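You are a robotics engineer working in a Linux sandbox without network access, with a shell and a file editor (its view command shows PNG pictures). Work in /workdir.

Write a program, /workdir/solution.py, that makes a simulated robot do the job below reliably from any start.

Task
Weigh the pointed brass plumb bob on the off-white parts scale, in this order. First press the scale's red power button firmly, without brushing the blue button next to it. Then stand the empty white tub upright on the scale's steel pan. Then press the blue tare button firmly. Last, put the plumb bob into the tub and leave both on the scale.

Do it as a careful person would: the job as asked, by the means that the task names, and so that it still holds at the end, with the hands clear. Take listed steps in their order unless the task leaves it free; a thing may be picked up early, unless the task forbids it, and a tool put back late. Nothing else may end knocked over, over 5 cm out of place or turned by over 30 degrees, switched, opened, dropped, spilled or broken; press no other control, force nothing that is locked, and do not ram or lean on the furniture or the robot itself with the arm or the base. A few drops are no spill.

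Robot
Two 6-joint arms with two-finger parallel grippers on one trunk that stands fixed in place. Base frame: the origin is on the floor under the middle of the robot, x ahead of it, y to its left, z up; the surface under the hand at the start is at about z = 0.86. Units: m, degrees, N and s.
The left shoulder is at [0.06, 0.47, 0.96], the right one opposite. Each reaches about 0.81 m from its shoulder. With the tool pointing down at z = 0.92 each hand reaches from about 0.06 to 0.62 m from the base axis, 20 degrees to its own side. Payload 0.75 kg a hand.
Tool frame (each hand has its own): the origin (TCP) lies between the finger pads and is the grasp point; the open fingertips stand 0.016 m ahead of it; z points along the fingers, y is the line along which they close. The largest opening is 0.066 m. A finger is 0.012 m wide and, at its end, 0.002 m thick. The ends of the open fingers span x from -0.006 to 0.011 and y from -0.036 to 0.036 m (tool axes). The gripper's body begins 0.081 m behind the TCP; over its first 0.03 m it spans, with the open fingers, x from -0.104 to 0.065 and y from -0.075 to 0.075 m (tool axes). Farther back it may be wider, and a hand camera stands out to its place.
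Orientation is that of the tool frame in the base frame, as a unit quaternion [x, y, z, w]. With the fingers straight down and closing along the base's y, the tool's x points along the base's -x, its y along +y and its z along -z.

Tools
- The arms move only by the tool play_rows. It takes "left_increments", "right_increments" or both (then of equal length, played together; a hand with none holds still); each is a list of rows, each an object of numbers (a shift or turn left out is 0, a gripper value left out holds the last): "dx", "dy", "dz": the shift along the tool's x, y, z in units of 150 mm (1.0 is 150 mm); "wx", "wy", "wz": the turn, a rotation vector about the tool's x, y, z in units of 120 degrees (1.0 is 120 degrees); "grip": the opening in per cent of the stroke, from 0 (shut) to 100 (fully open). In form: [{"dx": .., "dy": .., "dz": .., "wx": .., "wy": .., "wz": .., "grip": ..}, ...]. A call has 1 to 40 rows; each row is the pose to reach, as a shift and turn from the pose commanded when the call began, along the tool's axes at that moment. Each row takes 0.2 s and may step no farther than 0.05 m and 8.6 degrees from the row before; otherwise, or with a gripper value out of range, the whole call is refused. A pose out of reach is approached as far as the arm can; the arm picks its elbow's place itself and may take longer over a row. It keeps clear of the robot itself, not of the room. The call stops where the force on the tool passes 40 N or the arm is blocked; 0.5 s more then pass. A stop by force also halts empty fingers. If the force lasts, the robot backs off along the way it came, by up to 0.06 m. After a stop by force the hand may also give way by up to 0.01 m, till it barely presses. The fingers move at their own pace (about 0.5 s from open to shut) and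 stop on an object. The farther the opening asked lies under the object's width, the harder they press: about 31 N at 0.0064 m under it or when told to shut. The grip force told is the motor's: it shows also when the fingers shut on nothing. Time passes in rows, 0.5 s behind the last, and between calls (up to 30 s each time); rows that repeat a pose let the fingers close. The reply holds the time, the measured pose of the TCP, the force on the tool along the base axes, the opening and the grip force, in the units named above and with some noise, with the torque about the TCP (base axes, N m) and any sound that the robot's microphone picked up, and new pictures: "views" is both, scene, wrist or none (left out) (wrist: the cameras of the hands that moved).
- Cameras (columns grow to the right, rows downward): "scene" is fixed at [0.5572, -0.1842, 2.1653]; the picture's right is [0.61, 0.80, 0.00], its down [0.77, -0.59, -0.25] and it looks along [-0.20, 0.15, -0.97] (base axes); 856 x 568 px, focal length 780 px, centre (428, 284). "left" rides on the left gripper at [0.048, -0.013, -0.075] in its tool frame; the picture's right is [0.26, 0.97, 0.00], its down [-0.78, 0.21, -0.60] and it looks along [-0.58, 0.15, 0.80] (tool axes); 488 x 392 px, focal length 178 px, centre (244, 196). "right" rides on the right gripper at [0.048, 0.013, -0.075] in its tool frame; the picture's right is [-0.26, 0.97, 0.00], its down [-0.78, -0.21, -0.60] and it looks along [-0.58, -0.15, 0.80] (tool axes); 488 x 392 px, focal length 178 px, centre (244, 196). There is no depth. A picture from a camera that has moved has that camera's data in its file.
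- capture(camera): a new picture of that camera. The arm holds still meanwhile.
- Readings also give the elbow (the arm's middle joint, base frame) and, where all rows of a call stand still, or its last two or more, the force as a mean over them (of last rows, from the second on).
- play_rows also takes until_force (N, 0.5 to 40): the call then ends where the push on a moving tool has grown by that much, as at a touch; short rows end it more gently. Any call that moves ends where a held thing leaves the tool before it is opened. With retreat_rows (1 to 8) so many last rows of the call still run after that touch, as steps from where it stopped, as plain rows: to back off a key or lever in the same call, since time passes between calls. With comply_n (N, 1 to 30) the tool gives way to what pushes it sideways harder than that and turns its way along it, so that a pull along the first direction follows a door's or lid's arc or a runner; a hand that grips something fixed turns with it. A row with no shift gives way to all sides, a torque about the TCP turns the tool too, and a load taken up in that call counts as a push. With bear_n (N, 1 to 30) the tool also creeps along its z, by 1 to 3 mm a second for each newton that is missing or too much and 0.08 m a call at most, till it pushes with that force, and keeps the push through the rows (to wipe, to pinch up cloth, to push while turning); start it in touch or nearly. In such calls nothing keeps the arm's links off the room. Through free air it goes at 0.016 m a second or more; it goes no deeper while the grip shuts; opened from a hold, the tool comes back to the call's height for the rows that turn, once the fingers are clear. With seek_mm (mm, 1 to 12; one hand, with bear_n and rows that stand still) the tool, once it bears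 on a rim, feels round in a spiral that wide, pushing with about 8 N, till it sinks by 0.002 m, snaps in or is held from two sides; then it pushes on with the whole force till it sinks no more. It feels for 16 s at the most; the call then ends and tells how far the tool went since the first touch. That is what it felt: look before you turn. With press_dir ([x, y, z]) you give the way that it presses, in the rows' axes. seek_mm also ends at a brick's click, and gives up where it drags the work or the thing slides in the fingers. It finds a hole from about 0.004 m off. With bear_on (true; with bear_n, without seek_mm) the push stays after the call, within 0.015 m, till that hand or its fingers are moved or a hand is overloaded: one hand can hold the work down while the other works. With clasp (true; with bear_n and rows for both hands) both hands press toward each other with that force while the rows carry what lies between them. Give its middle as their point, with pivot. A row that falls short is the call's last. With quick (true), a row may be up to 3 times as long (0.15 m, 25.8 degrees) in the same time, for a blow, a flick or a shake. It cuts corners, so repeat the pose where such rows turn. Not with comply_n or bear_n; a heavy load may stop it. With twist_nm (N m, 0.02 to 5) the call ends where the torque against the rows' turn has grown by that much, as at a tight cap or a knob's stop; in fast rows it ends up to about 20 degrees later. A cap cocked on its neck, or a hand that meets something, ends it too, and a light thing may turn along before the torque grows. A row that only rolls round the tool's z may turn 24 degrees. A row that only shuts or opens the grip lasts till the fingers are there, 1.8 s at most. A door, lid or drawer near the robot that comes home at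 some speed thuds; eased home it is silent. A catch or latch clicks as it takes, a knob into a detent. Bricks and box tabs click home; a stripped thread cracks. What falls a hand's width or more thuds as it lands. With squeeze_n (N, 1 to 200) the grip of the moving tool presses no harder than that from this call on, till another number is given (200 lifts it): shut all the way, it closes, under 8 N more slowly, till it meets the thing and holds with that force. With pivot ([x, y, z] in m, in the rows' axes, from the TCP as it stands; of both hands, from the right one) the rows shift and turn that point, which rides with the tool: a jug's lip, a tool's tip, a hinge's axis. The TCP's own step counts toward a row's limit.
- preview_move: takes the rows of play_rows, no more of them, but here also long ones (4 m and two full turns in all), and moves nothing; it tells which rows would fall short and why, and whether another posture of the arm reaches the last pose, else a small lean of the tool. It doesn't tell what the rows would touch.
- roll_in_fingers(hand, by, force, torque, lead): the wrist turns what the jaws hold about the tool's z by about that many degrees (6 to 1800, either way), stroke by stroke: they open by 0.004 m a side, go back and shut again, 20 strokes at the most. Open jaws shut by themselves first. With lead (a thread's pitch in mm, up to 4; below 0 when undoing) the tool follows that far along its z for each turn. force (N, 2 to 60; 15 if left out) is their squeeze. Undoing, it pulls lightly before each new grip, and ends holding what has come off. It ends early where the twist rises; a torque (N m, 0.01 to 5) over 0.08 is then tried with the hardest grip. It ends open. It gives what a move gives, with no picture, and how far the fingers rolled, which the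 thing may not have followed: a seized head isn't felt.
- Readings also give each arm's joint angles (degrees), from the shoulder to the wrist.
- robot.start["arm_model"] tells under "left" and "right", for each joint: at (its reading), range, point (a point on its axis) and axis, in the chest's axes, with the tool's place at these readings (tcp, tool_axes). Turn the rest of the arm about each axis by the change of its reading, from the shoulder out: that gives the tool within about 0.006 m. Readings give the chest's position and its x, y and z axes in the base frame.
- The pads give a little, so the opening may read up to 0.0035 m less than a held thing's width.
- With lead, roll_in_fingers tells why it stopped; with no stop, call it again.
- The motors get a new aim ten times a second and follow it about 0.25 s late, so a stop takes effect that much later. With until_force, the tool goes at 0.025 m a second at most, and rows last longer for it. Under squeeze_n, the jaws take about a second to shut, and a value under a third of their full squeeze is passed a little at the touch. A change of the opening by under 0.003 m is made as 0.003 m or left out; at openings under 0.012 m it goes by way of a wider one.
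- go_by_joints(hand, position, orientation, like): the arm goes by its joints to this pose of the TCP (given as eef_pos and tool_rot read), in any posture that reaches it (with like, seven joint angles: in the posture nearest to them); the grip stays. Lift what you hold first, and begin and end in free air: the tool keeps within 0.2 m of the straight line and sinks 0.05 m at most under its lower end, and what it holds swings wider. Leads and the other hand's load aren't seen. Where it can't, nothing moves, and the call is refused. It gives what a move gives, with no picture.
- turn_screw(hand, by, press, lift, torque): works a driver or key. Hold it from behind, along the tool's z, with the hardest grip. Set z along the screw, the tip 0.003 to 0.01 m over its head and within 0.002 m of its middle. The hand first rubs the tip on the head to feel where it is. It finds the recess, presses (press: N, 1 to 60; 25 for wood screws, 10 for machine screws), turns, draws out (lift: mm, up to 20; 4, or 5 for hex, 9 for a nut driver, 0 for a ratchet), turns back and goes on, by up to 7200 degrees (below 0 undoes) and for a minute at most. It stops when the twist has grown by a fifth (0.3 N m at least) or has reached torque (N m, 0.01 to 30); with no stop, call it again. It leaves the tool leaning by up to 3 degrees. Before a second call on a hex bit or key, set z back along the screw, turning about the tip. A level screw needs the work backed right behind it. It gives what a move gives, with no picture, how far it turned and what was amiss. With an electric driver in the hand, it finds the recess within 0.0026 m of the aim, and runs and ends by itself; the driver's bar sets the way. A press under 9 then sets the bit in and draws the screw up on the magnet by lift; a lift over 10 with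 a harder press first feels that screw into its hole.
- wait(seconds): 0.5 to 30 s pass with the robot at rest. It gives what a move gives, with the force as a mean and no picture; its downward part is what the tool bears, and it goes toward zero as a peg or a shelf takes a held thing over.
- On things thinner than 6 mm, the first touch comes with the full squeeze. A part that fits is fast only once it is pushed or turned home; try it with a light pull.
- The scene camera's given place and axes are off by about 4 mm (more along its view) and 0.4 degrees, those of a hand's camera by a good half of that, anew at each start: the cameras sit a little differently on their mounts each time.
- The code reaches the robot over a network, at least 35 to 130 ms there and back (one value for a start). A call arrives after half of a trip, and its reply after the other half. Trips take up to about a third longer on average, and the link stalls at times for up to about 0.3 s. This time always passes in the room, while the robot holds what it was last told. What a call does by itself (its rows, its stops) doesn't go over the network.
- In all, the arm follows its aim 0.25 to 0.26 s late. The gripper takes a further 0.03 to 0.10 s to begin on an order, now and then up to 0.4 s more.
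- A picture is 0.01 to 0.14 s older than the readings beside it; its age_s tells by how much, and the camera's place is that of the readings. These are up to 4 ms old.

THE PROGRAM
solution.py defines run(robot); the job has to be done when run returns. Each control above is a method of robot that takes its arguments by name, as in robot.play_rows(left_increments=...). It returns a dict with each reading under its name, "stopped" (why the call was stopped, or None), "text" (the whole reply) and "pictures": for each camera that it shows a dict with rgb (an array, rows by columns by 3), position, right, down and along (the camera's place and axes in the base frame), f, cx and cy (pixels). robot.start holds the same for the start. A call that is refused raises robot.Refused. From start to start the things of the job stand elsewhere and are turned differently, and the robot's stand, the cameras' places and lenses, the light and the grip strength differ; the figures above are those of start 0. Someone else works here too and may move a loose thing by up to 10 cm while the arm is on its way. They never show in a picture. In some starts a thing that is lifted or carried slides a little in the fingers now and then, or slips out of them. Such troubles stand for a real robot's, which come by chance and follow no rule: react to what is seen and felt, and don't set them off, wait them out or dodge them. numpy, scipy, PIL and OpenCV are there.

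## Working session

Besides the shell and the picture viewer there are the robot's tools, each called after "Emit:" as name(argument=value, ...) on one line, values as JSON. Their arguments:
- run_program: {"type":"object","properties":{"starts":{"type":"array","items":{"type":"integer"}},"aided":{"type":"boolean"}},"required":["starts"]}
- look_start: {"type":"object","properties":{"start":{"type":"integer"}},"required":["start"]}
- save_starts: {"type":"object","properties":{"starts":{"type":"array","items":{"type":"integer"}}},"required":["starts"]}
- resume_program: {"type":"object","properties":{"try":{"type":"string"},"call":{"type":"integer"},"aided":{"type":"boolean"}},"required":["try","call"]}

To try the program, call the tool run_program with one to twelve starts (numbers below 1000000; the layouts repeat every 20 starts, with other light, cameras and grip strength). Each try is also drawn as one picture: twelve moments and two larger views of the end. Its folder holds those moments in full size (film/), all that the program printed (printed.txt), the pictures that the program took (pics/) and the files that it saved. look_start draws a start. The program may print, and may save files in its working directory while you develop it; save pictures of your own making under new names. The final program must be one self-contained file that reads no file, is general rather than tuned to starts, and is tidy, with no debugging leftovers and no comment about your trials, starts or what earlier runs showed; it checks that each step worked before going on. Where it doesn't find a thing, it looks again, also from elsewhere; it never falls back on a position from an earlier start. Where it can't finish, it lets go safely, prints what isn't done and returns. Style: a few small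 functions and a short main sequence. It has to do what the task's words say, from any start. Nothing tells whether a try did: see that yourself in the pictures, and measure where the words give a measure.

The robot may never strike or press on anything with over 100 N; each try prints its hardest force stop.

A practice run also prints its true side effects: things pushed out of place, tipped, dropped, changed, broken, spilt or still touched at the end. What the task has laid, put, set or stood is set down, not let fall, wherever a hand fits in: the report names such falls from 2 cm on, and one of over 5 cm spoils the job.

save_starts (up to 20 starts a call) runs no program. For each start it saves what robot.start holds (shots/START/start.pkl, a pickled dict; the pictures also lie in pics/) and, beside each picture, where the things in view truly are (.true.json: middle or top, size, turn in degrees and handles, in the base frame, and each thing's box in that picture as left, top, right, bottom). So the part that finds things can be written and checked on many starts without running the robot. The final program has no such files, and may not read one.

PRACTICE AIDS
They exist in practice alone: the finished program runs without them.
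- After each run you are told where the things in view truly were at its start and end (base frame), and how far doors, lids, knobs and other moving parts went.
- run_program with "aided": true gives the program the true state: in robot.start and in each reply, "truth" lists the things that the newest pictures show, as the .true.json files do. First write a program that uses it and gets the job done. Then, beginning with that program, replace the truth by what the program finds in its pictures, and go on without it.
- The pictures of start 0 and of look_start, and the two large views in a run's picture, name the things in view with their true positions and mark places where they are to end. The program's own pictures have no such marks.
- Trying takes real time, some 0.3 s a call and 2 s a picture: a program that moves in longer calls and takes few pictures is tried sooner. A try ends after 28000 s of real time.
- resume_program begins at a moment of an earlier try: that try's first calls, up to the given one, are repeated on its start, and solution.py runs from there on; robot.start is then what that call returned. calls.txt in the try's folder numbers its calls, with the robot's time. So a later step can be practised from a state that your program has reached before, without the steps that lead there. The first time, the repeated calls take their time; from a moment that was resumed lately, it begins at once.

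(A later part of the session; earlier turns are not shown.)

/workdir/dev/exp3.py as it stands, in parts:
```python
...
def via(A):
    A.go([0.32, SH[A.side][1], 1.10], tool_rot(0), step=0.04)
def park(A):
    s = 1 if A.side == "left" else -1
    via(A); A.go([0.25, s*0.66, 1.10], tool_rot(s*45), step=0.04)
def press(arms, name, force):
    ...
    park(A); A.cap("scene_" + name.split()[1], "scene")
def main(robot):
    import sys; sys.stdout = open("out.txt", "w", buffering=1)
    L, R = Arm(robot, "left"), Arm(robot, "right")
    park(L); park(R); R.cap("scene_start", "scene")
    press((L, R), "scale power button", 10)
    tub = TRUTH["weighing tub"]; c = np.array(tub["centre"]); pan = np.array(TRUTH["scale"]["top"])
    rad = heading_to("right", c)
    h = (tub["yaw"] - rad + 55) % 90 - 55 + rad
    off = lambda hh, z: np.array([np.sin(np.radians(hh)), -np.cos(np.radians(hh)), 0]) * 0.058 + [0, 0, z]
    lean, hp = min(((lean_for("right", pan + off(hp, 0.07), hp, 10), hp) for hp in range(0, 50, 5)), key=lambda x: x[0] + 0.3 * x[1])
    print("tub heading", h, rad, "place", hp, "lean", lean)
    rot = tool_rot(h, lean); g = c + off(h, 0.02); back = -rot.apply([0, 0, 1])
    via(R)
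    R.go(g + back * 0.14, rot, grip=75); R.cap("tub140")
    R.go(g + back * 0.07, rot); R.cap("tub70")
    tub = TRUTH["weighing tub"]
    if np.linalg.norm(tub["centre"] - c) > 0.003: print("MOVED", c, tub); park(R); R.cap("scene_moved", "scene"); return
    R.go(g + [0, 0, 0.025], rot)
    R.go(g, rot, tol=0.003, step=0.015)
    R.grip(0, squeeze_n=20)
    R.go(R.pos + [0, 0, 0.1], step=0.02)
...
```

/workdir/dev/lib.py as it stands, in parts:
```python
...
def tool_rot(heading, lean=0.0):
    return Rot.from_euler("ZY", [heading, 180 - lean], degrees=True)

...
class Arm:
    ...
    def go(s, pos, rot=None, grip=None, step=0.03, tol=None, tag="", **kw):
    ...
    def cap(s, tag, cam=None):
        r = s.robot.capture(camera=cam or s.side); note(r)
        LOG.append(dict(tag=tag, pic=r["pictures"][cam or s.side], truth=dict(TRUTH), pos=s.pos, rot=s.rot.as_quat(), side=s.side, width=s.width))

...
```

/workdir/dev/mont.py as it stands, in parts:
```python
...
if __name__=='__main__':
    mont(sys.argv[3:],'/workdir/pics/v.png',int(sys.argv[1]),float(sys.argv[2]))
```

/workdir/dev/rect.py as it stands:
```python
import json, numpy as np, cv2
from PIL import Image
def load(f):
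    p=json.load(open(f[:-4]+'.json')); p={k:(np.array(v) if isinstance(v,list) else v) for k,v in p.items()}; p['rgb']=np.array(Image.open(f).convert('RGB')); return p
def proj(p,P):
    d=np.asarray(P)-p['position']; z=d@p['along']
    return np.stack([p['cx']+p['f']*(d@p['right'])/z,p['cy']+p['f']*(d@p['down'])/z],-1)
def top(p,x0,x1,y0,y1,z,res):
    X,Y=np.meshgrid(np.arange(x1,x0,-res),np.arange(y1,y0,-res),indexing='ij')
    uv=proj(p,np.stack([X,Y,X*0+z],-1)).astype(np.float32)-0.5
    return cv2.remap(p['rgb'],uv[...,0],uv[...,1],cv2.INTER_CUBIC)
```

Emit:
run_program(starts=[0,2,3,4,5,6,7,8,9,10,13,14], aided=true)

```text
start 0: the program ran to its end; ended at 87 s after 59 calls; force stops 0; side effects: none; picture: runs/006_start0/film.png
truly, at the start (base frame, m): scale power button middle [0.3, 0.015, 0.908], slid to -0.0 (shut 0.0, open 0.003); weighing tub middle [0.404, -0.182, 0.89], turned -68.0 degrees; scale top [0.435, 0.05, 0.924], turned -90.0 degrees; scale tare button middle [0.3, -0.028, 0.908], slid to -0.0 (shut 0.0, open 0.003); plumb bob middle [0.359, 0.209, 0.885], turned -180.0 degrees; scale pan middle [0.435, 0.05, 0.921], slid to -0.0 (shut -0.002, open 0.01); parts scale middle [0.4, 0.05, 0.882], turned -90.0 degrees; pine offcut middle [0.62, -0.17, 0.879], turned -88.0 degrees
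truly, at the end (base frame, m): scale power button middle [0.3, 0.015, 0.909], slid to -0.0 (shut 0.0, open 0.003); weighing tub middle [0.433, 0.055, 0.954], turned -85.0 degrees; scale top [0.435, 0.05, 0.924], turned -90.0 degrees; scale tare button middle [0.3, -0.028, 0.909], slid to -0.0 (shut 0.0, open 0.003); plumb bob middle [0.41, 0.205, 0.885], turned -178.0 degrees; tags bin middle [0.61, -0.63, 0.88], turned 0.0 degrees; hanging cleat middle [0.6, 0.81, 0.88], turned -90.0 degrees
truly, parts that move: scale power button slides from 0 (shut) to 3 (open) mm: -0 at the start, -0 to 3 on the way, -0 at the end; scale tare button slides from 0 (shut) to 3 (open) mm: -0 at the start, -0 to 3 on the way, -0 at the end; scale pan slides from -2 (shut) to 10 (open) mm: -0 at the start, -0 to 0.8 on the way, 0.1 at the end

start 2: the program ran to its end; ended at 99 s after 70 calls; force stops 0; side effects: none; picture: runs/006_start2/film.png
truly, at the start (base frame, m): scale power button middle [0.25, 0.065, 0.908], slid to -0.0 (shut 0.0, open 0.003); weighing tub middle [0.347, -0.269, 0.89], turned -39.0 degrees; scale top [0.385, 0.1, 0.924], turned -90.0 degrees; scale tare button middle [0.25, 0.022, 0.908], slid to -0.0 (shut 0.0, open 0.003); plumb bob middle [0.331, 0.382, 0.885], turned 122.0 degrees; scale pan middle [0.385, 0.1, 0.921], slid to -0.0 (shut -0.002, open 0.01); parts scale middle [0.35, 0.1, 0.882], turned -90.0 degrees; pine offcut middle [0.57, -0.12, 0.879], turned -88.0 degrees; subfloor sample middle [0.57, -0.23, 0.879], turned -90.0 degrees; filled panel middle [0.615, 0.11, 0.869], turned -90.0 degrees
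truly, at the end (base frame, m): scale power button middle [0.25, 0.065, 0.908], slid to -0.0 (shut 0.0, open 0.003); weighing tub middle [0.385, 0.107, 0.953], turned -76.0 degrees; scale top [0.385, 0.1, 0.924], turned -90.0 degrees; scale tare button middle [0.25, 0.022, 0.908], slid to -0.0 (shut 0.0, open 0.003); plumb bob middle [0.385, 0.109, 0.952], turned 90.0 degrees; tags bin middle [0.56, -0.58, 0.88], turned 0.0 degrees; marked drawer front middle [0.55, 0.48, 0.869], turned -88.0 degrees
truly, parts that move: scale power button slides from 0 (shut) to 3 (open) mm: -0 at the start, -0 to 3 on the way, -0 at the end; scale tare button slides from 0 (shut) to 3 (open) mm: -0 at the start, -0 to 3 on the way, -0 at the end; scale pan slides from -2 (shut) to 10 (open) mm: -0 at the start, -0 to 1.3 on the way, 0.4 at the end

start 3: the program ran to its end; ended at 100 s after 73 calls; force stops 0; side effects: none; picture: runs/006_start3/film.png
truly, at the start (base frame, m): scale power button middle [0.25, 0.015, 0.908], slid to -0.0 (shut 0.0, open 0.003); weighing tub middle [0.349, -0.266, 0.89], turned 31.0 degrees; scale top [0.385, 0.05, 0.924], turned -90.0 degrees; scale tare button middle [0.25, -0.028, 0.908], slid to -0.0 (shut 0.0, open 0.003); plumb bob middle [0.271, 0.291, 0.885], turned 21.0 degrees; scale pan middle [0.385, 0.05, 0.921], slid to -0.0 (shut -0.002, open 0.01); parts scale middle [0.35, 0.05, 0.882], turned -90.0 degrees; pine offcut middle [0.57, -0.17, 0.879], turned -88.0 degrees; subfloor sample middle [0.57, -0.28, 0.879], turned -90.0 degrees; filled panel middle [0.615, 0.06, 0.869], turned -90.0 degrees; brass bar pull middle [0.58, -0.412, 0.869], turned 0.0 degrees
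truly, at the end (base frame, m): scale power button middle [0.25, 0.015, 0.908], slid to -0.0 (shut 0.0, open 0.003); weighing tub middle [0.39, 0.057, 0.953], turned -3.0 degrees; scale top [0.385, 0.05, 0.924], turned -90.0 degrees; scale tare button middle [0.25, -0.028, 0.908], slid to -0.0 (shut 0.0, open 0.003); plumb bob middle [0.388, 0.052, 0.952], turned 10.0 degrees; tags bin middle [0.56, -0.63, 0.88], turned 0.0 degrees; index card middle [0.53, -0.8, 0.861], turned -90.0 degrees; hanging cleat middle [0.55, 0.81, 0.88], turned -90.0 degrees; brass bar pull middle [0.58, -0.504, 0.869], turned -1.0 degrees; marked drawer front middle [0.55, 0.43, 0.869], turned -88.0 degrees; brass bar pull middle [0.58, -0.458, 0.869], turned 0.0 degrees; pulls bin middle [0.58, -0.46, 0.887], turned 0.0 degrees
truly, parts that move: scale power button slides from 0 (shut) to 3 (open) mm: -0 at the start, -0 to 3 on the way, -0 at the end; scale tare button slides from 0 (shut) to 3 (open) mm: -0 at the start, -0 to 3 on the way, -0 at the end; scale pan slides from -2 (shut) to 10 (open) mm: -0 at the start, -0 to 0.5 on the way, 0.4 at the end

start 4: the program ran to its end; ended at 79 s after 55 calls; force stops 0; side effects: none; picture: runs/006_start4/film.png
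truly, at the start (base frame, m): scale power button middle [0.25, -0.035, 0.908], slid to -0.0 (shut 0.0, open 0.003); weighing tub middle [0.299, -0.187, 0.89], turned -179.0 degrees; scale top [0.385, 0.0, 0.924], turned -90.0 degrees; scale tare button middle [0.25, -0.078, 0.908], slid to -0.0 (shut 0.0, open 0.003); plumb bob middle [0.424, 0.324, 0.885], turned 180.0 degrees; scale pan middle [0.385, 0.0, 0.921], slid to -0.0 (shut -0.002, open 0.01); parts scale middle [0.35, 0.0, 0.882], turned -90.0 degrees; pine offcut middle [0.57, -0.22, 0.879], turned -88.0 degrees; subfloor sample middle [0.57, -0.33, 0.879], turned -90.0 degrees; filled panel middle [0.615, 0.01, 0.869], turned -90.0 degrees; marked drawer front middle [0.55, 0.38, 0.869], turned -88.0 degrees
truly, at the end (base frame, m): scale power button middle [0.25, -0.035, 0.909], slid to -0.0 (shut 0.0, open 0.003); weighing tub middle [0.387, 0.009, 0.954], turned 176.0 degrees; scale top [0.385, 0.0, 0.924], turned -90.0 degrees; scale tare button middle [0.25, -0.078, 0.909], slid to -0.0 (shut 0.0, open 0.003); plumb bob middle [0.392, 0.251, 0.885], turned -178.0 degrees; tags bin middle [0.56, -0.68, 0.88], turned 0.0 degrees; hanging cleat middle [0.55, 0.76, 0.88], turned -90.0 degrees; brass bar pull middle [0.58, -0.554, 0.869], turned -1.0 degrees; pulls bin middle [0.58, -0.51, 0.887], turned 0.0 degrees; brass bar pull middle [0.58, -0.508, 0.869], turned 0.0 degrees
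truly, parts that move: scale power button slides from 0 (shut) to 3 (open) mm: -0 at the start, -0 to 3 on the way, -0 at the end; scale tare button slides from 0 (shut) to 3 (open) mm: -0 at the start, -0 to 3 on the way, -0 at the end; scale pan slides from -2 (shut) to 10 (open) mm: -0 at the start, -0 to 1 on the way, 0.1 at the end; green screw gun bit turns from 0 (shut) to 360 (open) degrees: -0 at the start, -0 to -0 on the way, -0 at the end; cordless drill bit turns from 0 (shut) to 360 (open) degrees: 0 at the start, 0 to 0 on the way, 0 at the end; pack d release button turns from 0 (shut) to 12 (open) degrees: -0 at the start, -0 to -0 on the way, -0 at the end; green screw gun trigger slides from 0 (shut) to 9 (open) mm: -0 at the start, -0 to -0 on the way, -0 at the end

start 5: the program ran to its end; ended at 101 s after 71 calls; force stops 0; side effects: none; picture: runs/006_start5/film.png
truly, at the start (base frame, m): scale power button middle [0.3, 0.015, 0.908], slid to -0.0 (shut 0.0, open 0.003); weighing tub middle [0.357, -0.314, 0.89], turned -90.0 degrees; scale top [0.435, 0.05, 0.924], turned -90.0 degrees; scale tare button middle [0.3, -0.028, 0.908], slid to -0.0 (shut 0.0, open 0.003); plumb bob middle [0.342, 0.256, 0.885], turned 106.0 degrees; scale pan middle [0.435, 0.05, 0.921], slid to -0.0 (shut -0.002, open 0.01); parts scale middle [0.4, 0.05, 0.882], turned -90.0 degrees; pine offcut middle [0.62, -0.17, 0.879], turned -88.0 degrees; subfloor sample middle [0.62, -0.28, 0.879], turned -90.0 degrees; filled panel middle [0.665, 0.06, 0.869], turned -90.0 degrees
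truly, at the end (base frame, m): scale power button middle [0.3, 0.015, 0.908], slid to -0.0 (shut 0.0, open 0.003); weighing tub middle [0.435, 0.061, 0.953], turned -87.0 degrees; scale top [0.435, 0.05, 0.924], turned -90.0 degrees; scale tare button middle [0.3, -0.028, 0.908], slid to -0.0 (shut 0.0, open 0.003); plumb bob middle [0.437, 0.06, 0.952], turned 95.0 degrees; index card middle [0.58, -0.8, 0.861], turned -90.0 degrees; tags bin middle [0.61, -0.63, 0.88], turned 0.0 degrees
truly, parts that move: scale power button slides from 0 (shut) to 3 (open) mm: -0 at the start, -0 to 3 on the way, -0 at the end; scale tare button slides from 0 (shut) to 3 (open) mm: -0 at the start, -0 to 3 on the way, -0 at the end; scale pan slides from -2 (shut) to 10 (open) mm: -0 at the start, -0 to 1.1 on the way, 0.4 at the end

start 6: the program ran to its end; ended at 96 s after 69 calls; force stops 0; side effects: none; picture: runs/006_start6/film.png
truly, at the start (base frame, m): scale power button middle [0.3, -0.035, 0.908], slid to -0.0 (shut 0.0, open 0.003); weighing tub middle [0.383, -0.301, 0.89], turned -169.0 degrees; scale top [0.435, 0.0, 0.924], turned -90.0 degrees; scale tare button middle [0.3, -0.078, 0.908], slid to -0.0 (shut 0.0, open 0.003); plumb bob middle [0.269, 0.267, 0.885], turned -136.0 degrees; scale pan middle [0.435, 0.0, 0.921], slid to -0.0 (shut -0.002, open 0.01); parts scale middle [0.4, 0.0, 0.882], turned -90.0 degrees; marked drawer front middle [0.6, 0.38, 0.869], turned -88.0 degrees; pine offcut middle [0.62, -0.22, 0.879], turned -88.0 degrees; hanging cleat middle [0.6, 0.76, 0.88], turned -90.0 degrees; subfloor sample middle [0.62, -0.33, 0.879], turned -90.0 degrees; scrap backer board middle [0.75, 0.47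, 0.869], turned -89.0 degrees; cordless drill bit middle [0.822, 0.52, 1.065], turned to 0.0 degrees (shut 0.0, open 360.0)
truly, at the end (base frame, m): scale power button middle [0.3, -0.035, 0.908], slid to -0.0 (shut 0.0, open 0.003); weighing tub middle [0.414, 0.019, 0.954], turned -166.0 degrees; scale top [0.435, 0.0, 0.924], turned -90.0 degrees; scale tare button middle [0.3, -0.078, 0.908], slid to -0.0 (shut 0.0, open 0.003); plumb bob middle [0.253, 0.27, 0.885], turned -144.0 degrees; tags bin middle [0.61, -0.68, 0.88], turned 0.0 degrees
truly, parts that move: scale power button slides from 0 (shut) to 3 (open) mm: -0 at the start, -0 to -0 on the way, -0 at the end; scale tare button slides from 0 (shut) to 3 (open) mm: -0 at the start, -0 to -0 on the way, -0 at the end; scale pan slides from -2 (shut) to 10 (open) mm: -0 at the start, -0 to 1.5 on the way, 0.1 at the end; cordless drill bit turns from 0 (shut) to 360 (open) degrees: 0 at the start, 0 to 0 on the way, 0 at the end

start 7: the program ran to its end; ended at 102 s after 72 calls; force stops 0; side effects: none; picture: runs/006_start7/film.png
truly, at the start (base frame, m): scale power button middle [0.25, 0.015, 0.908], slid to -0.0 (shut 0.0, open 0.003); weighing tub middle [0.252, -0.262, 0.89], turned -1.0 degrees; scale top [0.385, 0.05, 0.924], turned -90.0 degrees; scale tare button middle [0.25, -0.028, 0.908], slid to -0.0 (shut 0.0, open 0.003); plumb bob middle [0.377, 0.268, 0.885], turned 43.0 degrees; scale pan middle [0.385, 0.05, 0.921], slid to -0.0 (shut -0.002, open 0.01); parts scale middle [0.35, 0.05, 0.882], turned -90.0 degrees; pine offcut middle [0.57, -0.17, 0.879], turned -88.0 degrees; subfloor sample middle [0.57, -0.28, 0.879], turned -90.0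 degrees; filled panel middle [0.615, 0.06, 0.869], turned -90.0 degrees
truly, at the end (base frame, m): scale power button middle [0.25, 0.015, 0.908], slid to -0.0 (shut 0.0, open 0.003); weighing tub middle [0.378, 0.053, 0.954], turned 5.0 degrees; scale top [0.385, 0.05, 0.924], turned -90.0 degrees; scale tare button middle [0.25, -0.028, 0.908], slid to -0.0 (shut 0.0, open 0.003); plumb bob middle [0.38, 0.054, 0.952], turned 21.0 degrees; tags bin middle [0.56, -0.63, 0.88], turned 0.0 degrees; index card middle [0.53, -0.8, 0.861], turned -90.0 degrees; brass bar pull middle [0.58, -0.504, 0.869], turned -1.0 degrees; marked drawer front middle [0.55, 0.43, 0.869], turned -88.0 degrees; brass bar pull middle [0.58, -0.458, 0.869], turned 0.0 degrees; pulls bin middle [0.58, -0.46, 0.887], turned 0.0 degrees
truly, parts that move: scale power button slides from 0 (shut) to 3 (open) mm: -0 at the start, -0 to 3 on the way, -0 at the end; scale tare button slides from 0 (shut) to 3 (open) mm: -0 at the start, -0 to 3 on the way, -0 at the end; scale pan slides from -2 (shut) to 10 (open) mm: -0 at the start, -0 to 1.1 on the way, 0.4 at the end

start 8: the program ran to its end; ended at 107 s after 75 calls; force stops 0; side effects: none; picture: runs/006_start8/film.png
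truly, at the start (base frame, m): scale power button middle [0.35, 0.015, 0.908], slid to -0.0 (shut 0.0, open 0.003); weighing tub middle [0.46, -0.253, 0.89], turned 70.0 degrees; scale top [0.485, 0.05, 0.924], turned -90.0 degrees; scale tare button middle [0.35, -0.028, 0.908], slid to -0.0 (shut 0.0, open 0.003); plumb bob middle [0.448, 0.3, 0.885], turned -172.0 degrees; scale pan middle [0.485, 0.05, 0.921], slid to -0.0 (shut -0.002, open 0.01); parts scale middle [0.45, 0.05, 0.882], turned -90.0 degrees
truly, at the end (base frame, m): scale power button middle [0.35, 0.015, 0.908], slid to -0.0 (shut 0.0, open 0.003); weighing tub middle [0.479, 0.052, 0.953], turned 104.0 degrees; scale top [0.485, 0.05, 0.924], turned -90.0 degrees; scale tare button middle [0.35, -0.028, 0.908], slid to -0.0 (shut 0.0, open 0.003); plumb bob middle [0.485, 0.049, 0.952], turned 171.0 degrees
truly, parts that move: scale power button slides from 0 (shut) to 3 (open) mm: -0 at the start, -0 to 3 on the way, -0 at the end; scale tare button slides from 0 (shut) to 3 (open) mm: -0 at the start, -0 to 3 on the way, -0 at the end; scale pan slides from -2 (shut) to 10 (open) mm: -0 at the start, -0 to 1.4 on the way, 0.4 at the end; right cleat screw slides from 0 (shut) to 20 (open) mm: 0 at the start, 0 to 0 on the way, 0 at the end

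start 9: the program ran to its end; ended at 105 s after 76 calls; force stops 0; side effects: none; picture: runs/006_start9/film.png
truly, at the start (base frame, m): scale power button middle [0.4, -0.035, 0.908], slid to -0.0 (shut 0.0, open 0.003); weighing tub middle [0.414, -0.352, 0.89], turned -4.0 degrees; scale top [0.535, 0.0, 0.924], turned -90.0 degrees; scale tare button middle [0.4, -0.078, 0.908], slid to -0.0 (shut 0.0, open 0.003); plumb bob middle [0.556, 0.283, 0.885], turned -159.0 degrees; parts scale middle [0.5, 0.0, 0.882], turned -90.0 degrees; scale pan middle [0.535, 0.0, 0.921], slid to -0.0 (shut -0.002, open 0.01); subfloor sample middle [0.72, -0.33, 0.879], turned -90.0 degrees; pine offcut middle [0.72, -0.22, 0.879], turned -88.0 degrees
truly, at the end (base frame, m): scale power button middle [0.4, -0.035, 0.908], slid to -0.0 (shut 0.0, open 0.003); weighing tub middle [0.526, 0.007, 0.953], turned 2.0 degrees; scale top [0.535, 0.0, 0.924], turned -90.0 degrees; scale tare button middle [0.4, -0.078, 0.908], slid to -0.0 (shut 0.0, open 0.003); plumb bob middle [0.522, 0.007, 0.952], turned 173.0 degrees
truly, parts that move: scale power button slides from 0 (shut) to 3 (open) mm: -0 at the start, -0 to 3 on the way, -0 at the end; scale tare button slides from 0 (shut) to 3 (open) mm: -0 at the start, -0 to 3 on the way, -0 at the end; scale pan slides from -2 (shut) to 10 (open) mm: -0 at the start, -0 to 3 on the way, 0.4 at the end; green screw gun bit turns from 0 (shut) to 360 (open) degrees: -0 at the start, -0 to -0 on the way, -0 at the end; green screw gun trigger slides from 0 (shut) to 9 (open) mm: -0 at the start, -0 to -0 on the way, -0 at the end

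start 10: the program ran to its end; ended at 96 s after 68 calls; force stops 0; side effects: none; picture: runs/006_start10/film.png
truly, at the start (base frame, m): scale power button middle [0.3, 0.015, 0.908], slid to -0.0 (shut 0.0, open 0.003); weighing tub middle [0.355, -0.206, 0.89], turned 165.0 degrees; scale top [0.435, 0.05, 0.924], turned -90.0 degrees; scale tare button middle [0.3, -0.028, 0.908], slid to -0.0 (shut 0.0, open 0.003); plumb bob middle [0.484, 0.339, 0.885], turned -119.0 degrees; scale pan middle [0.435, 0.05, 0.921], slid to -0.0 (shut -0.002, open 0.01); parts scale middle [0.4, 0.05, 0.882], turned -90.0 degrees; pine offcut middle [0.62, -0.17, 0.879], turned -88.0 degrees
truly, at the end (base frame, m): scale power button middle [0.3, 0.015, 0.908], slid to -0.0 (shut 0.0, open 0.003); weighing tub middle [0.426, 0.053, 0.953], turned 100.0 degrees; scale top [0.435, 0.05, 0.924], turned -90.0 degrees; scale tare button middle [0.3, -0.028, 0.908], slid to -0.0 (shut 0.0, open 0.003); plumb bob middle [0.422, 0.048, 0.952], turned -151.0 degrees; index card middle [0.58, -0.8, 0.861], turned -90.0 degrees; tags bin middle [0.61, -0.63, 0.88], turned 0.0 degrees
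truly, parts that move: scale power button slides from 0 (shut) to 3 (open) mm: -0 at the start, -0 to 0.9 on the way, -0 at the end; scale tare button slides from 0 (shut) to 3 (open) mm: -0 at the start, -0 to 3 on the way, -0 at the end; scale pan slides from -2 (shut) to 10 (open) mm: -0 at the start, -0 to 1.7 on the way, 0.4 at the end; green screw gun bit turns from 0 (shut) to 360 (open) degrees: -0 at the start, -0 to -0 on the way, -0 at the end; pack d release button turns from 0 (shut) to 12 (open) degrees: -0 at the start, -0 to -0 on the way, -0 at the end; cordless drill bit turns from 0 (shut) to 360 (open) degrees: 0 at the start, 0 to 0 on the way, 0 at the end; green screw gun trigger slides from 0 (shut) to 9 (open) mm: -0 at the start, -0 to -0 on the way, -0 at the end

start 13: the program ran to its end; ended at 35 s after 24 calls; force stops 0; side effects: none; picture: runs/006_start13/film.png
truly, at the start (base frame, m): scale power button middle [0.25, 0.015, 0.908], slid to -0.0 (shut 0.0, open 0.003); weighing tub middle [0.384, -0.256, 0.89], turned 133.0 degrees; scale top [0.385, 0.05, 0.924], turned -90.0 degrees; scale tare button middle [0.25, -0.028, 0.908], slid to -0.0 (shut 0.0, open 0.003); plumb bob middle [0.313, 0.35, 0.885], turned 98.0 degrees; scale pan middle [0.385, 0.05, 0.921], slid to -0.0 (shut -0.002, open 0.01); parts scale middle [0.35, 0.05, 0.882], turned -90.0 degrees; pine offcut middle [0.57, -0.17, 0.879], turned -88.0 degrees; subfloor sample middle [0.57, -0.28, 0.879], turned -90.0 degrees; filled panel middle [0.615, 0.06, 0.869], turned -90.0 degrees; brass bar pull middle [0.58, -0.412, 0.869], turned 0.0 degrees
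truly, at the end (base frame, m): scale power button middle [0.25, 0.015, 0.909], slid to -0.0 (shut 0.0, open 0.003); weighing tub middle [0.358, -0.211, 0.89], turned 132.0 degrees; scale top [0.385, 0.05, 0.924], turned -90.0 degrees; scale tare button middle [0.25, -0.028, 0.909], slid to -0.0 (shut 0.0, open 0.003); plumb bob middle [0.313, 0.35, 0.885], turned 98.0 degrees; right cleat screw middle [0.55, 0.71, 0.914], slid to 0.0 (shut 0.0, open 0.02); tags bin middle [0.56, -0.63, 0.88], turned 0.0 degrees; index card middle [0.53, -0.8, 0.861], turned -90.0 degrees; hanging cleat middle [0.55, 0.81, 0.88], turned -90.0 degrees; brass bar pull middle [0.58, -0.504, 0.869], turned -1.0 degrees; marked drawer front middle [0.55, 0.43, 0.869], turned -88.0 degrees
truly, parts that move: scale power button slides from 0 (shut) to 3 (open) mm: -0 at the start, -0 to 3 on the way, -0 at the end; scale tare button slides from 0 (shut) to 3 (open) mm: -0 at the start, -0 to -0 on the way, -0 at the end; scale pan slides from -2 (shut) to 10 (open) mm: -0 at the start, -0 to -0 on the way, -0 at the end; right cleat screw slides from 0 (shut) to 20 (open) mm: 0 at the start, 0 to 0 on the way, 0 at the end

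start 14: the program ran to its end; ended at 97 s after 69 calls; force stops 0; side effects: none; picture: runs/006_start14/film.png
truly, at the start (base frame, m): scale power button middle [0.25, -0.035, 0.908], slid to -0.0 (shut 0.0, open 0.003); weighing tub middle [0.321, -0.352, 0.89], turned 98.0 degrees; scale top [0.385, 0.0, 0.924], turned -90.0 degrees; scale tare button middle [0.25, -0.078, 0.908], slid to -0.0 (shut 0.0, open 0.003); plumb bob middle [0.374, 0.197, 0.885], turned -94.0 degrees; scale pan middle [0.385, 0.0, 0.921], slid to -0.0 (shut -0.002, open 0.01); parts scale middle [0.35, 0.0, 0.882], turned -90.0 degrees; pine offcut middle [0.57, -0.22, 0.879], turned -88.0 degrees; subfloor sample middle [0.57, -0.33, 0.879], turned -90.0 degrees; filled panel middle [0.615, 0.01, 0.869], turned -90.0 degrees; brass bar pull middle [0.58, -0.462, 0.869], turned 0.0 degrees; pulls bin middle [0.58, -0.51, 0.887], turned 0.0 degrees; brass bar pull middle [0.58, -0.508, 0.869], turned 0.0 degrees
truly, at the end (base frame, m): scale power button middle [0.25, -0.035, 0.908], slid to -0.0 (shut 0.0, open 0.003); weighing tub middle [0.383, -0.001, 0.953], turned 90.0 degrees; scale top [0.385, 0.0, 0.924], turned -90.0 degrees; scale tare button middle [0.25, -0.078, 0.908], slid to -0.0 (shut 0.0, open 0.003); plumb bob middle [0.386, -0.001, 0.952], turned -104.0 degrees; tags bin middle [0.56, -0.68, 0.88], turned 0.0 degrees; brass bar pull middle [0.58, -0.554, 0.869], turned -1.0 degrees; pulls bin middle [0.58, -0.51, 0.887], turned 0.0 degrees; brass bar pull middle [0.58, -0.508, 0.869], turned 0.0 degrees; brass bar pull middle [0.58, -0.462, 0.869], turned 0.0 degrees
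truly, parts that move: scale power button slides from 0 (shut) to 3 (open) mm: -0 at the start, -0 to 3 on the way, -0 at the end; scale tare button slides from 0 (shut) to 3 (open) mm: -0 at the start, -0 to 3 on the way, -0 at the end; scale pan slides from -2 (shut) to 10 (open) mm: -0 at the start, -0 to 1.3 on the way, 0.4 at the end
```

```bash
cd /workdir; for s in 6 10 9; do echo == $s; cut -c1-130 runs/006_start$s/out.txt; done; grep -h MOVED runs/006*/out.txt | cut -c1-120; grep -h "stopped\|left the" runs/006*/out.txt
python3 - <<'E'
import pickle,glob
for d in sorted(glob.glob('runs/006*')):
    L=pickle.load(open(d+'/log.pkl','rb'))
    if any(r['tag']=='scene_moved' for r in L):
        print(d,[(r['tag'],r['truth']['weighing tub' if 'tub' in r['tag'] else 'plumb bob']['centre'][:2]) for r in L if r['tag'][:3] in ('tub','bob') and r['tag']!='tubheld'])
E
```

```text
== 6
bear r t 17.7 [ 0.2999 -0.0332  0.9196]  Fz 13.4 w 0.0  
-0.0
tub heading 11.0 27.619455680599827 place 0 lean 11
grip r t 33.7 [ 0.3951 -0.3603  0.9081]  Fz 4.1 w 0.0022  
weighing tub [0.425, 0.014, 0.969] -178.0 1 [0.938, 0.999] -0.0
bear r t 43.7 [ 0.4339 -0.0559  0.9702]  Fz 2.0 w 0.0022  
weighing tub [0.425, 0.015, 0.953] -178.0 1 [0.922, 0.984] 0.0014
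grip r t 44.9 [ 0.433  -0.0568  0.9704]  Fz -4.9 w 0.0263  
bear r t 61.5 [ 0.2986 -0.0761  0.9198]  Fz 10.3 w 0.0  
-0.0
bob lean 20
grip l t 77.1 [0.2697 0.2673 0.8795]  Fz 5.9 w 0.0289  
 l t 79.2 [0.2675 0.269  0.9598] err [ -2.2   1.7 -74.7] [1.3 1.4 0. ] Fz 4.4 w 0.0  stopped in row 5 (left hand): the held thing 
plumb bob [0.253, 0.27, 0.885] -144.0 0 [0.86, 0.91] 0.0001
bear l t 87.8 [0.4243 0.0141 0.9433]  Fz 7.2 w 0.0  
plumb bob [0.253, 0.27, 0.885] -144.0 0 [0.86, 0.91] 0.0005
grip l t 88.9 [0.4245 0.0138 0.9433]  Fz 6.5 w 0.0403  
== 10
bear l t 19.4 [0.2988 0.0138 0.9194]  Fz 12.8 w 0.0  
0.0009
tub heading 74.99999999999999 41.825846663978595 place 5 lean 27
grip r t 35.4 [ 0.411  -0.219   0.9093]  Fz 4.3 w 0.0022  
weighing tub [0.425, 0.052, 0.966] 100.0 3 [0.932, 1.0] -0.0
bear r t 44.0 [ 0.44   -0.0047  0.9768]  Fz 14.2 w 0.0022  
weighing tub [0.426, 0.053, 0.952] 100.0 0 [0.922, 0.982] 0.0017
grip r t 45.1 [ 0.44   -0.0049  0.9763]  Fz 3.6 w 0.0262  
bear r t 62.1 [ 0.3004 -0.0278  0.9255]  Fz 15.9 w 0.0 click 
0.003
bob lean 12
grip l t 77.2 [0.4855 0.3397 0.8808]  Fz 8.0 w 0.0288  
plumb bob [0.419, 0.051, 1.05] -151.0 2 [1.024, 1.076] 0.0001
bear l t 87.9 [0.4276 0.0528 0.9468]  Fz 4.6 w 0.0287  
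plumb bob [0.423, 0.048, 0.952] -151.0 2 [0.926, 0.978] 0.0015
grip l t 89.0 [0.4275 0.0529 0.9466]  Fz 0.8 w 0.0407  
== 9
bear r t 21.6 [ 0.4039 -0.0321  0.9257]  Fz 16.4 w 0.0 click 
0.003
tub heading -4.0 18.43494882292201 place 0 lean 36
grip r t 38.6 [ 0.41   -0.4105  0.9079]  Fz 3.5 w 0.0022  
weighing tub [0.533, 0.004, 0.968] 3.0 3 [0.933, 1.002] -0.0
bear r t 48.4 [ 0.5366 -0.0556  0.9732]  Fz 4.2 w 0.0022  
weighing tub [0.534, 0.005, 0.953] 3.0 0 [0.923, 0.983] 0.001
grip r t 49.5 [ 0.5364 -0.0559  0.972 ]  Fz 4.8 w 0.0262  
bear r t 66.6 [ 0.3991 -0.0768  0.9255]  Fz 14.9 w 0.0 click 
0.003
bob lean 41
grip l t 81.7 [0.5595 0.2829 0.882 ]  Fz 1.0 w 0.0283  
plumb bob [0.529, 0.007, 1.052] 175.0 3 [1.027, 1.078] 0.0001
bear l t 95.8 [0.5316 0.0072 0.9702]  Fz 3.9 w 0.0283  
plumb bob [0.525, 0.006, 0.972] 173.0 1 [0.947, 0.998] 0.002
grip l t 98.2 [0.5326 0.0081 0.9714]  Fz 1.6 w 0.0411  
MOVED [0.359 0.209 0.885] {'name': 'plumb bob', 'centre': [0.41, 0.205, 0.885], 'size': [0.03, 0.03, 0.05], 'yaw': -178.
MOVED [ 0.384 -0.256  0.89 ] {'name': 'weighing tub', 'centre': [0.375, -0.24, 0.89], 'size': [0.12, 0.12, 0.06], 'yaw':
MOVED [0.424 0.324 0.885] {'name': 'plumb bob', 'centre': [0.401, 0.27, 0.885], 'size': [0.03, 0.03, 0.05], 'yaw': -179.
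 l t 79.2 [0.2675 0.269  0.9598] err [ -2.2   1.7 -74.7] [1.3 1.4 0. ] Fz 4.4 w 0.0  stopped in row 5 (left hand): the held thing left the tool; the commanded pose is now the 
runs/006_start0 [('tub140', [0.404, -0.182]), ('tub70', [0.404, -0.182]), ('bob130', [0.359, 0.209]), ('bob60', [0.41, 0.205])]
runs/006_start13 [('tub140', [0.384, -0.256]), ('tub70', [0.375, -0.24])]
runs/006_start4 [('tub140', [0.299, -0.187]), ('tub70', [0.299, -0.187]), ('bob130', [0.424, 0.324]), ('bob60', [0.401, 0.27])]
```

```bash
cd /workdir; python3 - <<'E'
s=open('dev/exp3.py').read()
s=s[:s.index("def main")]+'''
def main(robot):
    L, R = Arm(robot, "left"), Arm(robot, "right")
    park(L); via(R)
    h = 55
    R.go([0.42, -0.12, 1.15], tool_rot(h, 45), grip=45)
    rot = tool_rot(h, 88)
    R.go([0.48, 0.10, 1.22], rot, tol=0.003); R.cap("a", "scene")
    R.go([0.48, 0.10, 1.22], rot * Rot.from_euler("z", 90, degrees=True), tol=0.003); R.cap("b", "scene")
    R.go([0.48, 0.10, 1.22], rot); R.go([0.42, -0.12, 1.15], tool_rot(h, 45)); park(R)
    press((L, R), "scale power button", 10)
    press((L, R), "scale power button", 10)
'''
open('dev/exp4.py','w').write(s)
E
cat dev/lib.py dev/exp4.py > solution.py
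```

```text
(no output)
```

Emit:
run_program(starts=[2], aided=true)

```text
start 2: the program ran to its end; ended at 66 s after 42 calls; force stops 0; side effects: none; picture: runs/007_start2/film.png
truly, at the start (base frame, m): scale power button middle [0.25, 0.065, 0.908], slid to -0.0 (shut 0.0, open 0.003); weighing tub middle [0.347, -0.269, 0.89], turned -39.0 degrees; scale top [0.385, 0.1, 0.924], turned -90.0 degrees; scale tare button middle [0.25, 0.022, 0.908], slid to -0.0 (shut 0.0, open 0.003); plumb bob middle [0.331, 0.382, 0.885], turned 122.0 degrees; scale pan middle [0.385, 0.1, 0.921], slid to -0.0 (shut -0.002, open 0.01); parts scale middle [0.35, 0.1, 0.882], turned -90.0 degrees; pine offcut middle [0.57, -0.12, 0.879], turned -88.0 degrees; subfloor sample middle [0.57, -0.23, 0.879], turned -90.0 degrees; filled panel middle [0.615, 0.11, 0.869], turned -90.0 degrees
truly, at the end (base frame, m): scale power button middle [0.25, 0.065, 0.909], slid to -0.0 (shut 0.0, open 0.003); weighing tub middle [0.347, -0.269, 0.89], turned -39.0 degrees; scale top [0.385, 0.1, 0.924], turned -90.0 degrees; scale tare button middle [0.25, 0.022, 0.909], slid to -0.0 (shut 0.0, open 0.003); plumb bob middle [0.331, 0.382, 0.885], turned 122.0 degrees; tags bin middle [0.56, -0.58, 0.88], turned 0.0 degrees; marked drawer front middle [0.55, 0.48, 0.869], turned -88.0 degrees
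truly, parts that move: scale power button slides from 0 (shut) to 3 (open) mm: -0 at the start, -0 to 3 on the way, -0 at the end; scale tare button slides from 0 (shut) to 3 (open) mm: -0 at the start, -0 to -0 on the way, -0 at the end; scale pan slides from -2 (shut) to 10 (open) mm: -0 at the start, -0 to -0 on the way, -0 at the end
bear l t 43.2 [0.2482 0.0646 0.9264]  Fz 17.6 w 0.0 click 
0.003
bear l t 59.9 [0.2486 0.0639 0.9267]  Fz 14.5 w 0.0 click 
0.003
```

```bash
cd /workdir; cat > dev/t.py <<'E'
import sys,pickle; sys.path.insert(0,'dev')
from rect import *
from scipy.spatial.transform import Rotation as Rot
L=pickle.load(open('runs/007_start2/log.pkl','rb'))
ims=[]
for r,ax in zip(L[:2],(1,0)):
    R=Rot.from_quat(r['rot']); res=0.0004
    Z,A=np.meshgrid(np.arange(-0.14,0.04,res),np.arange(-0.12,0.12,res),indexing='ij')
    P=np.zeros(Z.shape+(3,)); P[...,2]=Z; P[...,ax]=A
    uv=proj(r['pic'],R.apply(P.reshape(-1,3)).reshape(P.shape)+r['pos']).astype(np.float32)-.5
    im=cv2.remap(r['pic']['rgb'],uv[...,0],uv[...,1],cv2.INTER_CUBIC); im=((im/255.)**0.7*255).astype(np.uint8)
    for z in np.arange(-0.14,0.04,0.02):
        y=int(round((z+.14)/res)); im[y,::3]=(255,0,0); cv2.putText(im,str(round(z*1000)),(2,y-2),0,.4,(255,0,0))
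    for a in np.arange(-0.12,0.12,0.02):
        x=int(round((a+.12)/res)); im[::3,x]=(255,0,0); cv2.putText(im,str(round(a*1000)),(x+2,440),0,.4,(255,0,0))
    ims.append(im); print(r['width'])
d=np.hstack([cv2.resize(top(r['pic'],0.215,0.285,0.0,0.21,0.905,0.0005),(600,200)) for r in L if r['tag']=='scene_power'])
Image.fromarray(np.vstack([np.hstack(ims)[:,:1200],d])).save('pics/v.png')
E
python3 dev/t.py
```

```text
0.03
0.03
```

View /workdir/pics/v.png

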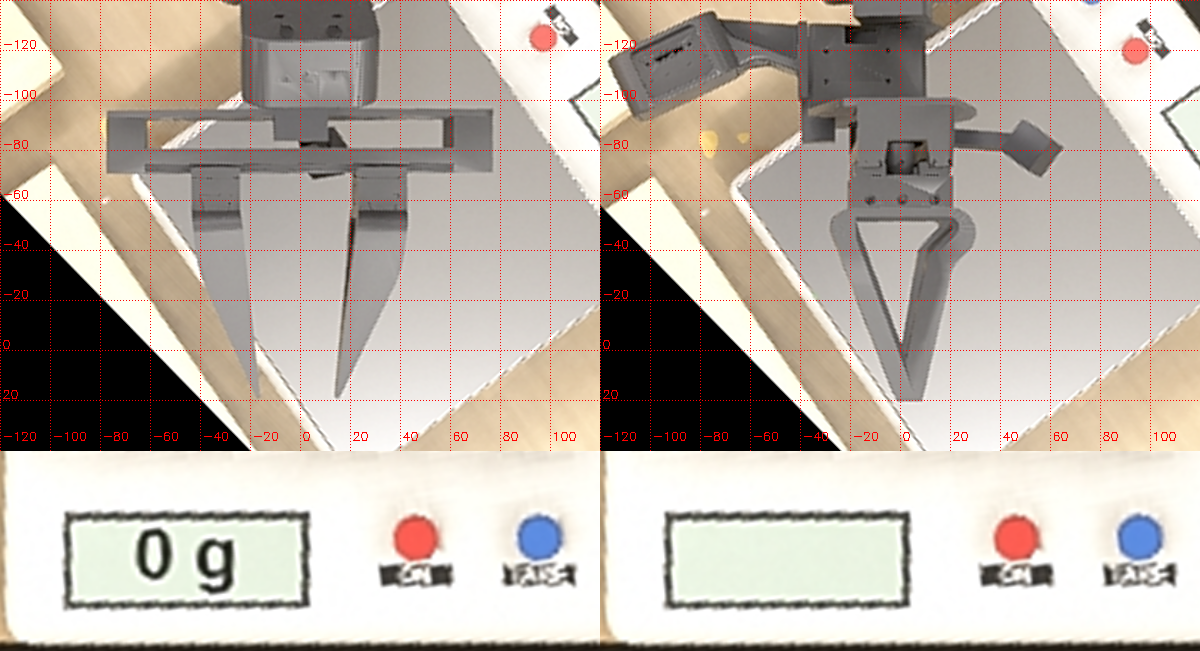

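```bash
cd /workdir; cat > dev/t.py <<'E'
import sys,pickle,glob; sys.path.insert(0,'dev')
from rect import *
rows=[]
for d in ['005_start16','006_start8','006_start5','006_start10','006_start6']:
    L={r['tag']:r for r in pickle.load(open(f'runs/{d}/log.pkl','rb'))}
    c=L['scene_start']['truth']['weighing tub']['centre']; p=L['scene_end']['truth']['scale']['top']
    a=top(L['scene_start']['pic'],c[0]-.15,c[0]+.15,c[1]-.15,c[1]+.15,0.92,0.001)[:300,:300]
    b=top(L['scene_end']['pic'],p[0]-.18,p[0]+.12,p[1]-.15,p[1]+.15,0.98,0.001)[:300,:300]
    rows.append(np.hstack([a,b]+[cv2.resize(L[k]['pic']['rgb'],(373,300),interpolation=cv2.INTER_AREA) for k in ('tub140','tub70','overtub' if 'overtub' in L else 'bob20')]))
Image.fromarray(np.vstack(rows)).save('pics/v.png')
E
python3 dev/t.py
```

```text
(no output)
```

View /workdir/pics/v.png

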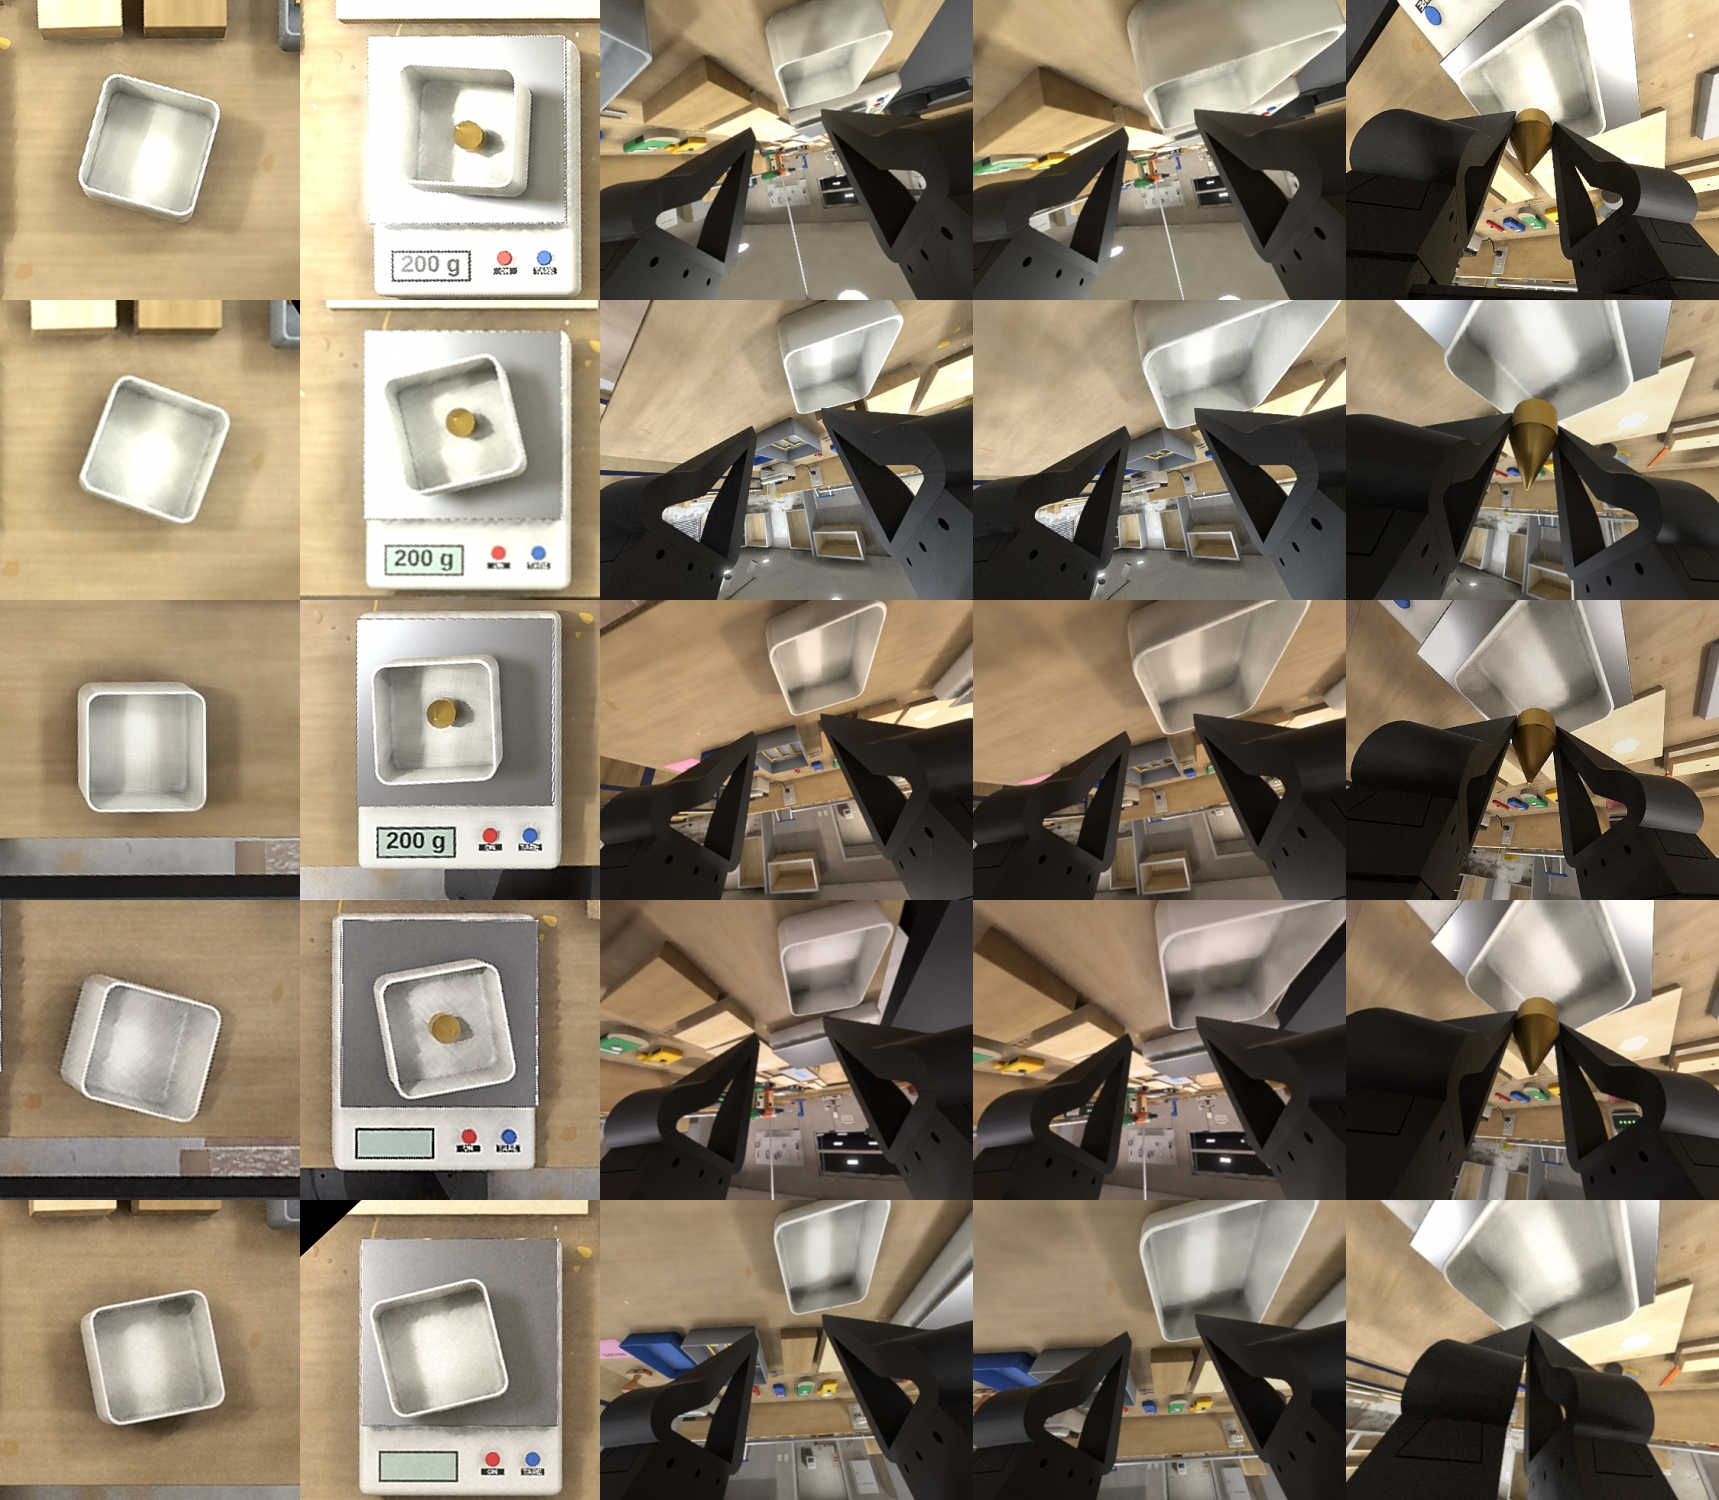

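Emit:
save_starts(starts=[20,21,22,23,24,25,26,27,28,29,30,31,32,33,34,35,36,37,38,39])

```text
shots/20: start.pkl, pics/000_scene.true.json, pics/000_right.true.json, pics/000_left.true.json
shots/21: start.pkl, pics/000_scene.true.json, pics/000_right.true.json, pics/000_left.true.json
shots/22: start.pkl, pics/000_scene.true.json, pics/000_right.true.json, pics/000_left.true.json
shots/23: start.pkl, pics/000_scene.true.json, pics/000_right.true.json, pics/000_left.true.json
shots/24: start.pkl, pics/000_scene.true.json, pics/000_right.true.json, pics/000_left.true.json
shots/25: start.pkl, pics/000_scene.true.json, pics/000_right.true.json, pics/000_left.true.json
shots/26: start.pkl, pics/000_scene.true.json, pics/000_right.true.json, pics/000_left.true.json
shots/27: start.pkl, pics/000_scene.true.json, pics/000_right.true.json, pics/000_left.true.json
shots/28: start.pkl, pics/000_scene.true.json, pics/000_right.true.json, pics/000_left.true.json
shots/29: start.pkl, pics/000_scene.true.json, pics/000_right.true.json, pics/000_left.true.json
shots/30: start.pkl, pics/000_scene.true.json, pics/000_right.true.json, pics/000_left.true.json
shots/31: start.pkl, pics/000_scene.true.json, pics/000_right.true.json, pics/000_left.true.json
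shots/32: start.pkl, pics/000_scene.true.json, pics/000_right.true.json, pics/000_left.true.json
shots/33: start.pkl, pics/000_scene.true.json, pics/000_right.true.json, pics/000_left.true.json
shots/34: start.pkl, pics/000_scene.true.json, pics/000_right.true.json, pics/000_left.true.json
shots/35: start.pkl, pics/000_scene.true.json, pics/000_right.true.json, pics/000_left.true.json
shots/36: start.pkl, pics/000_scene.true.json, pics/000_right.true.json, pics/000_left.true.json
shots/37: start.pkl, pics/000_scene.true.json, pics/000_right.true.json, pics/000_left.true.json
shots/38: start.pkl, pics/000_scene.true.json, pics/000_right.true.json, pics/000_left.true.json
shots/39: start.pkl, pics/000_scene.true.json, pics/000_right.true.json, pics/000_left.true.json
```

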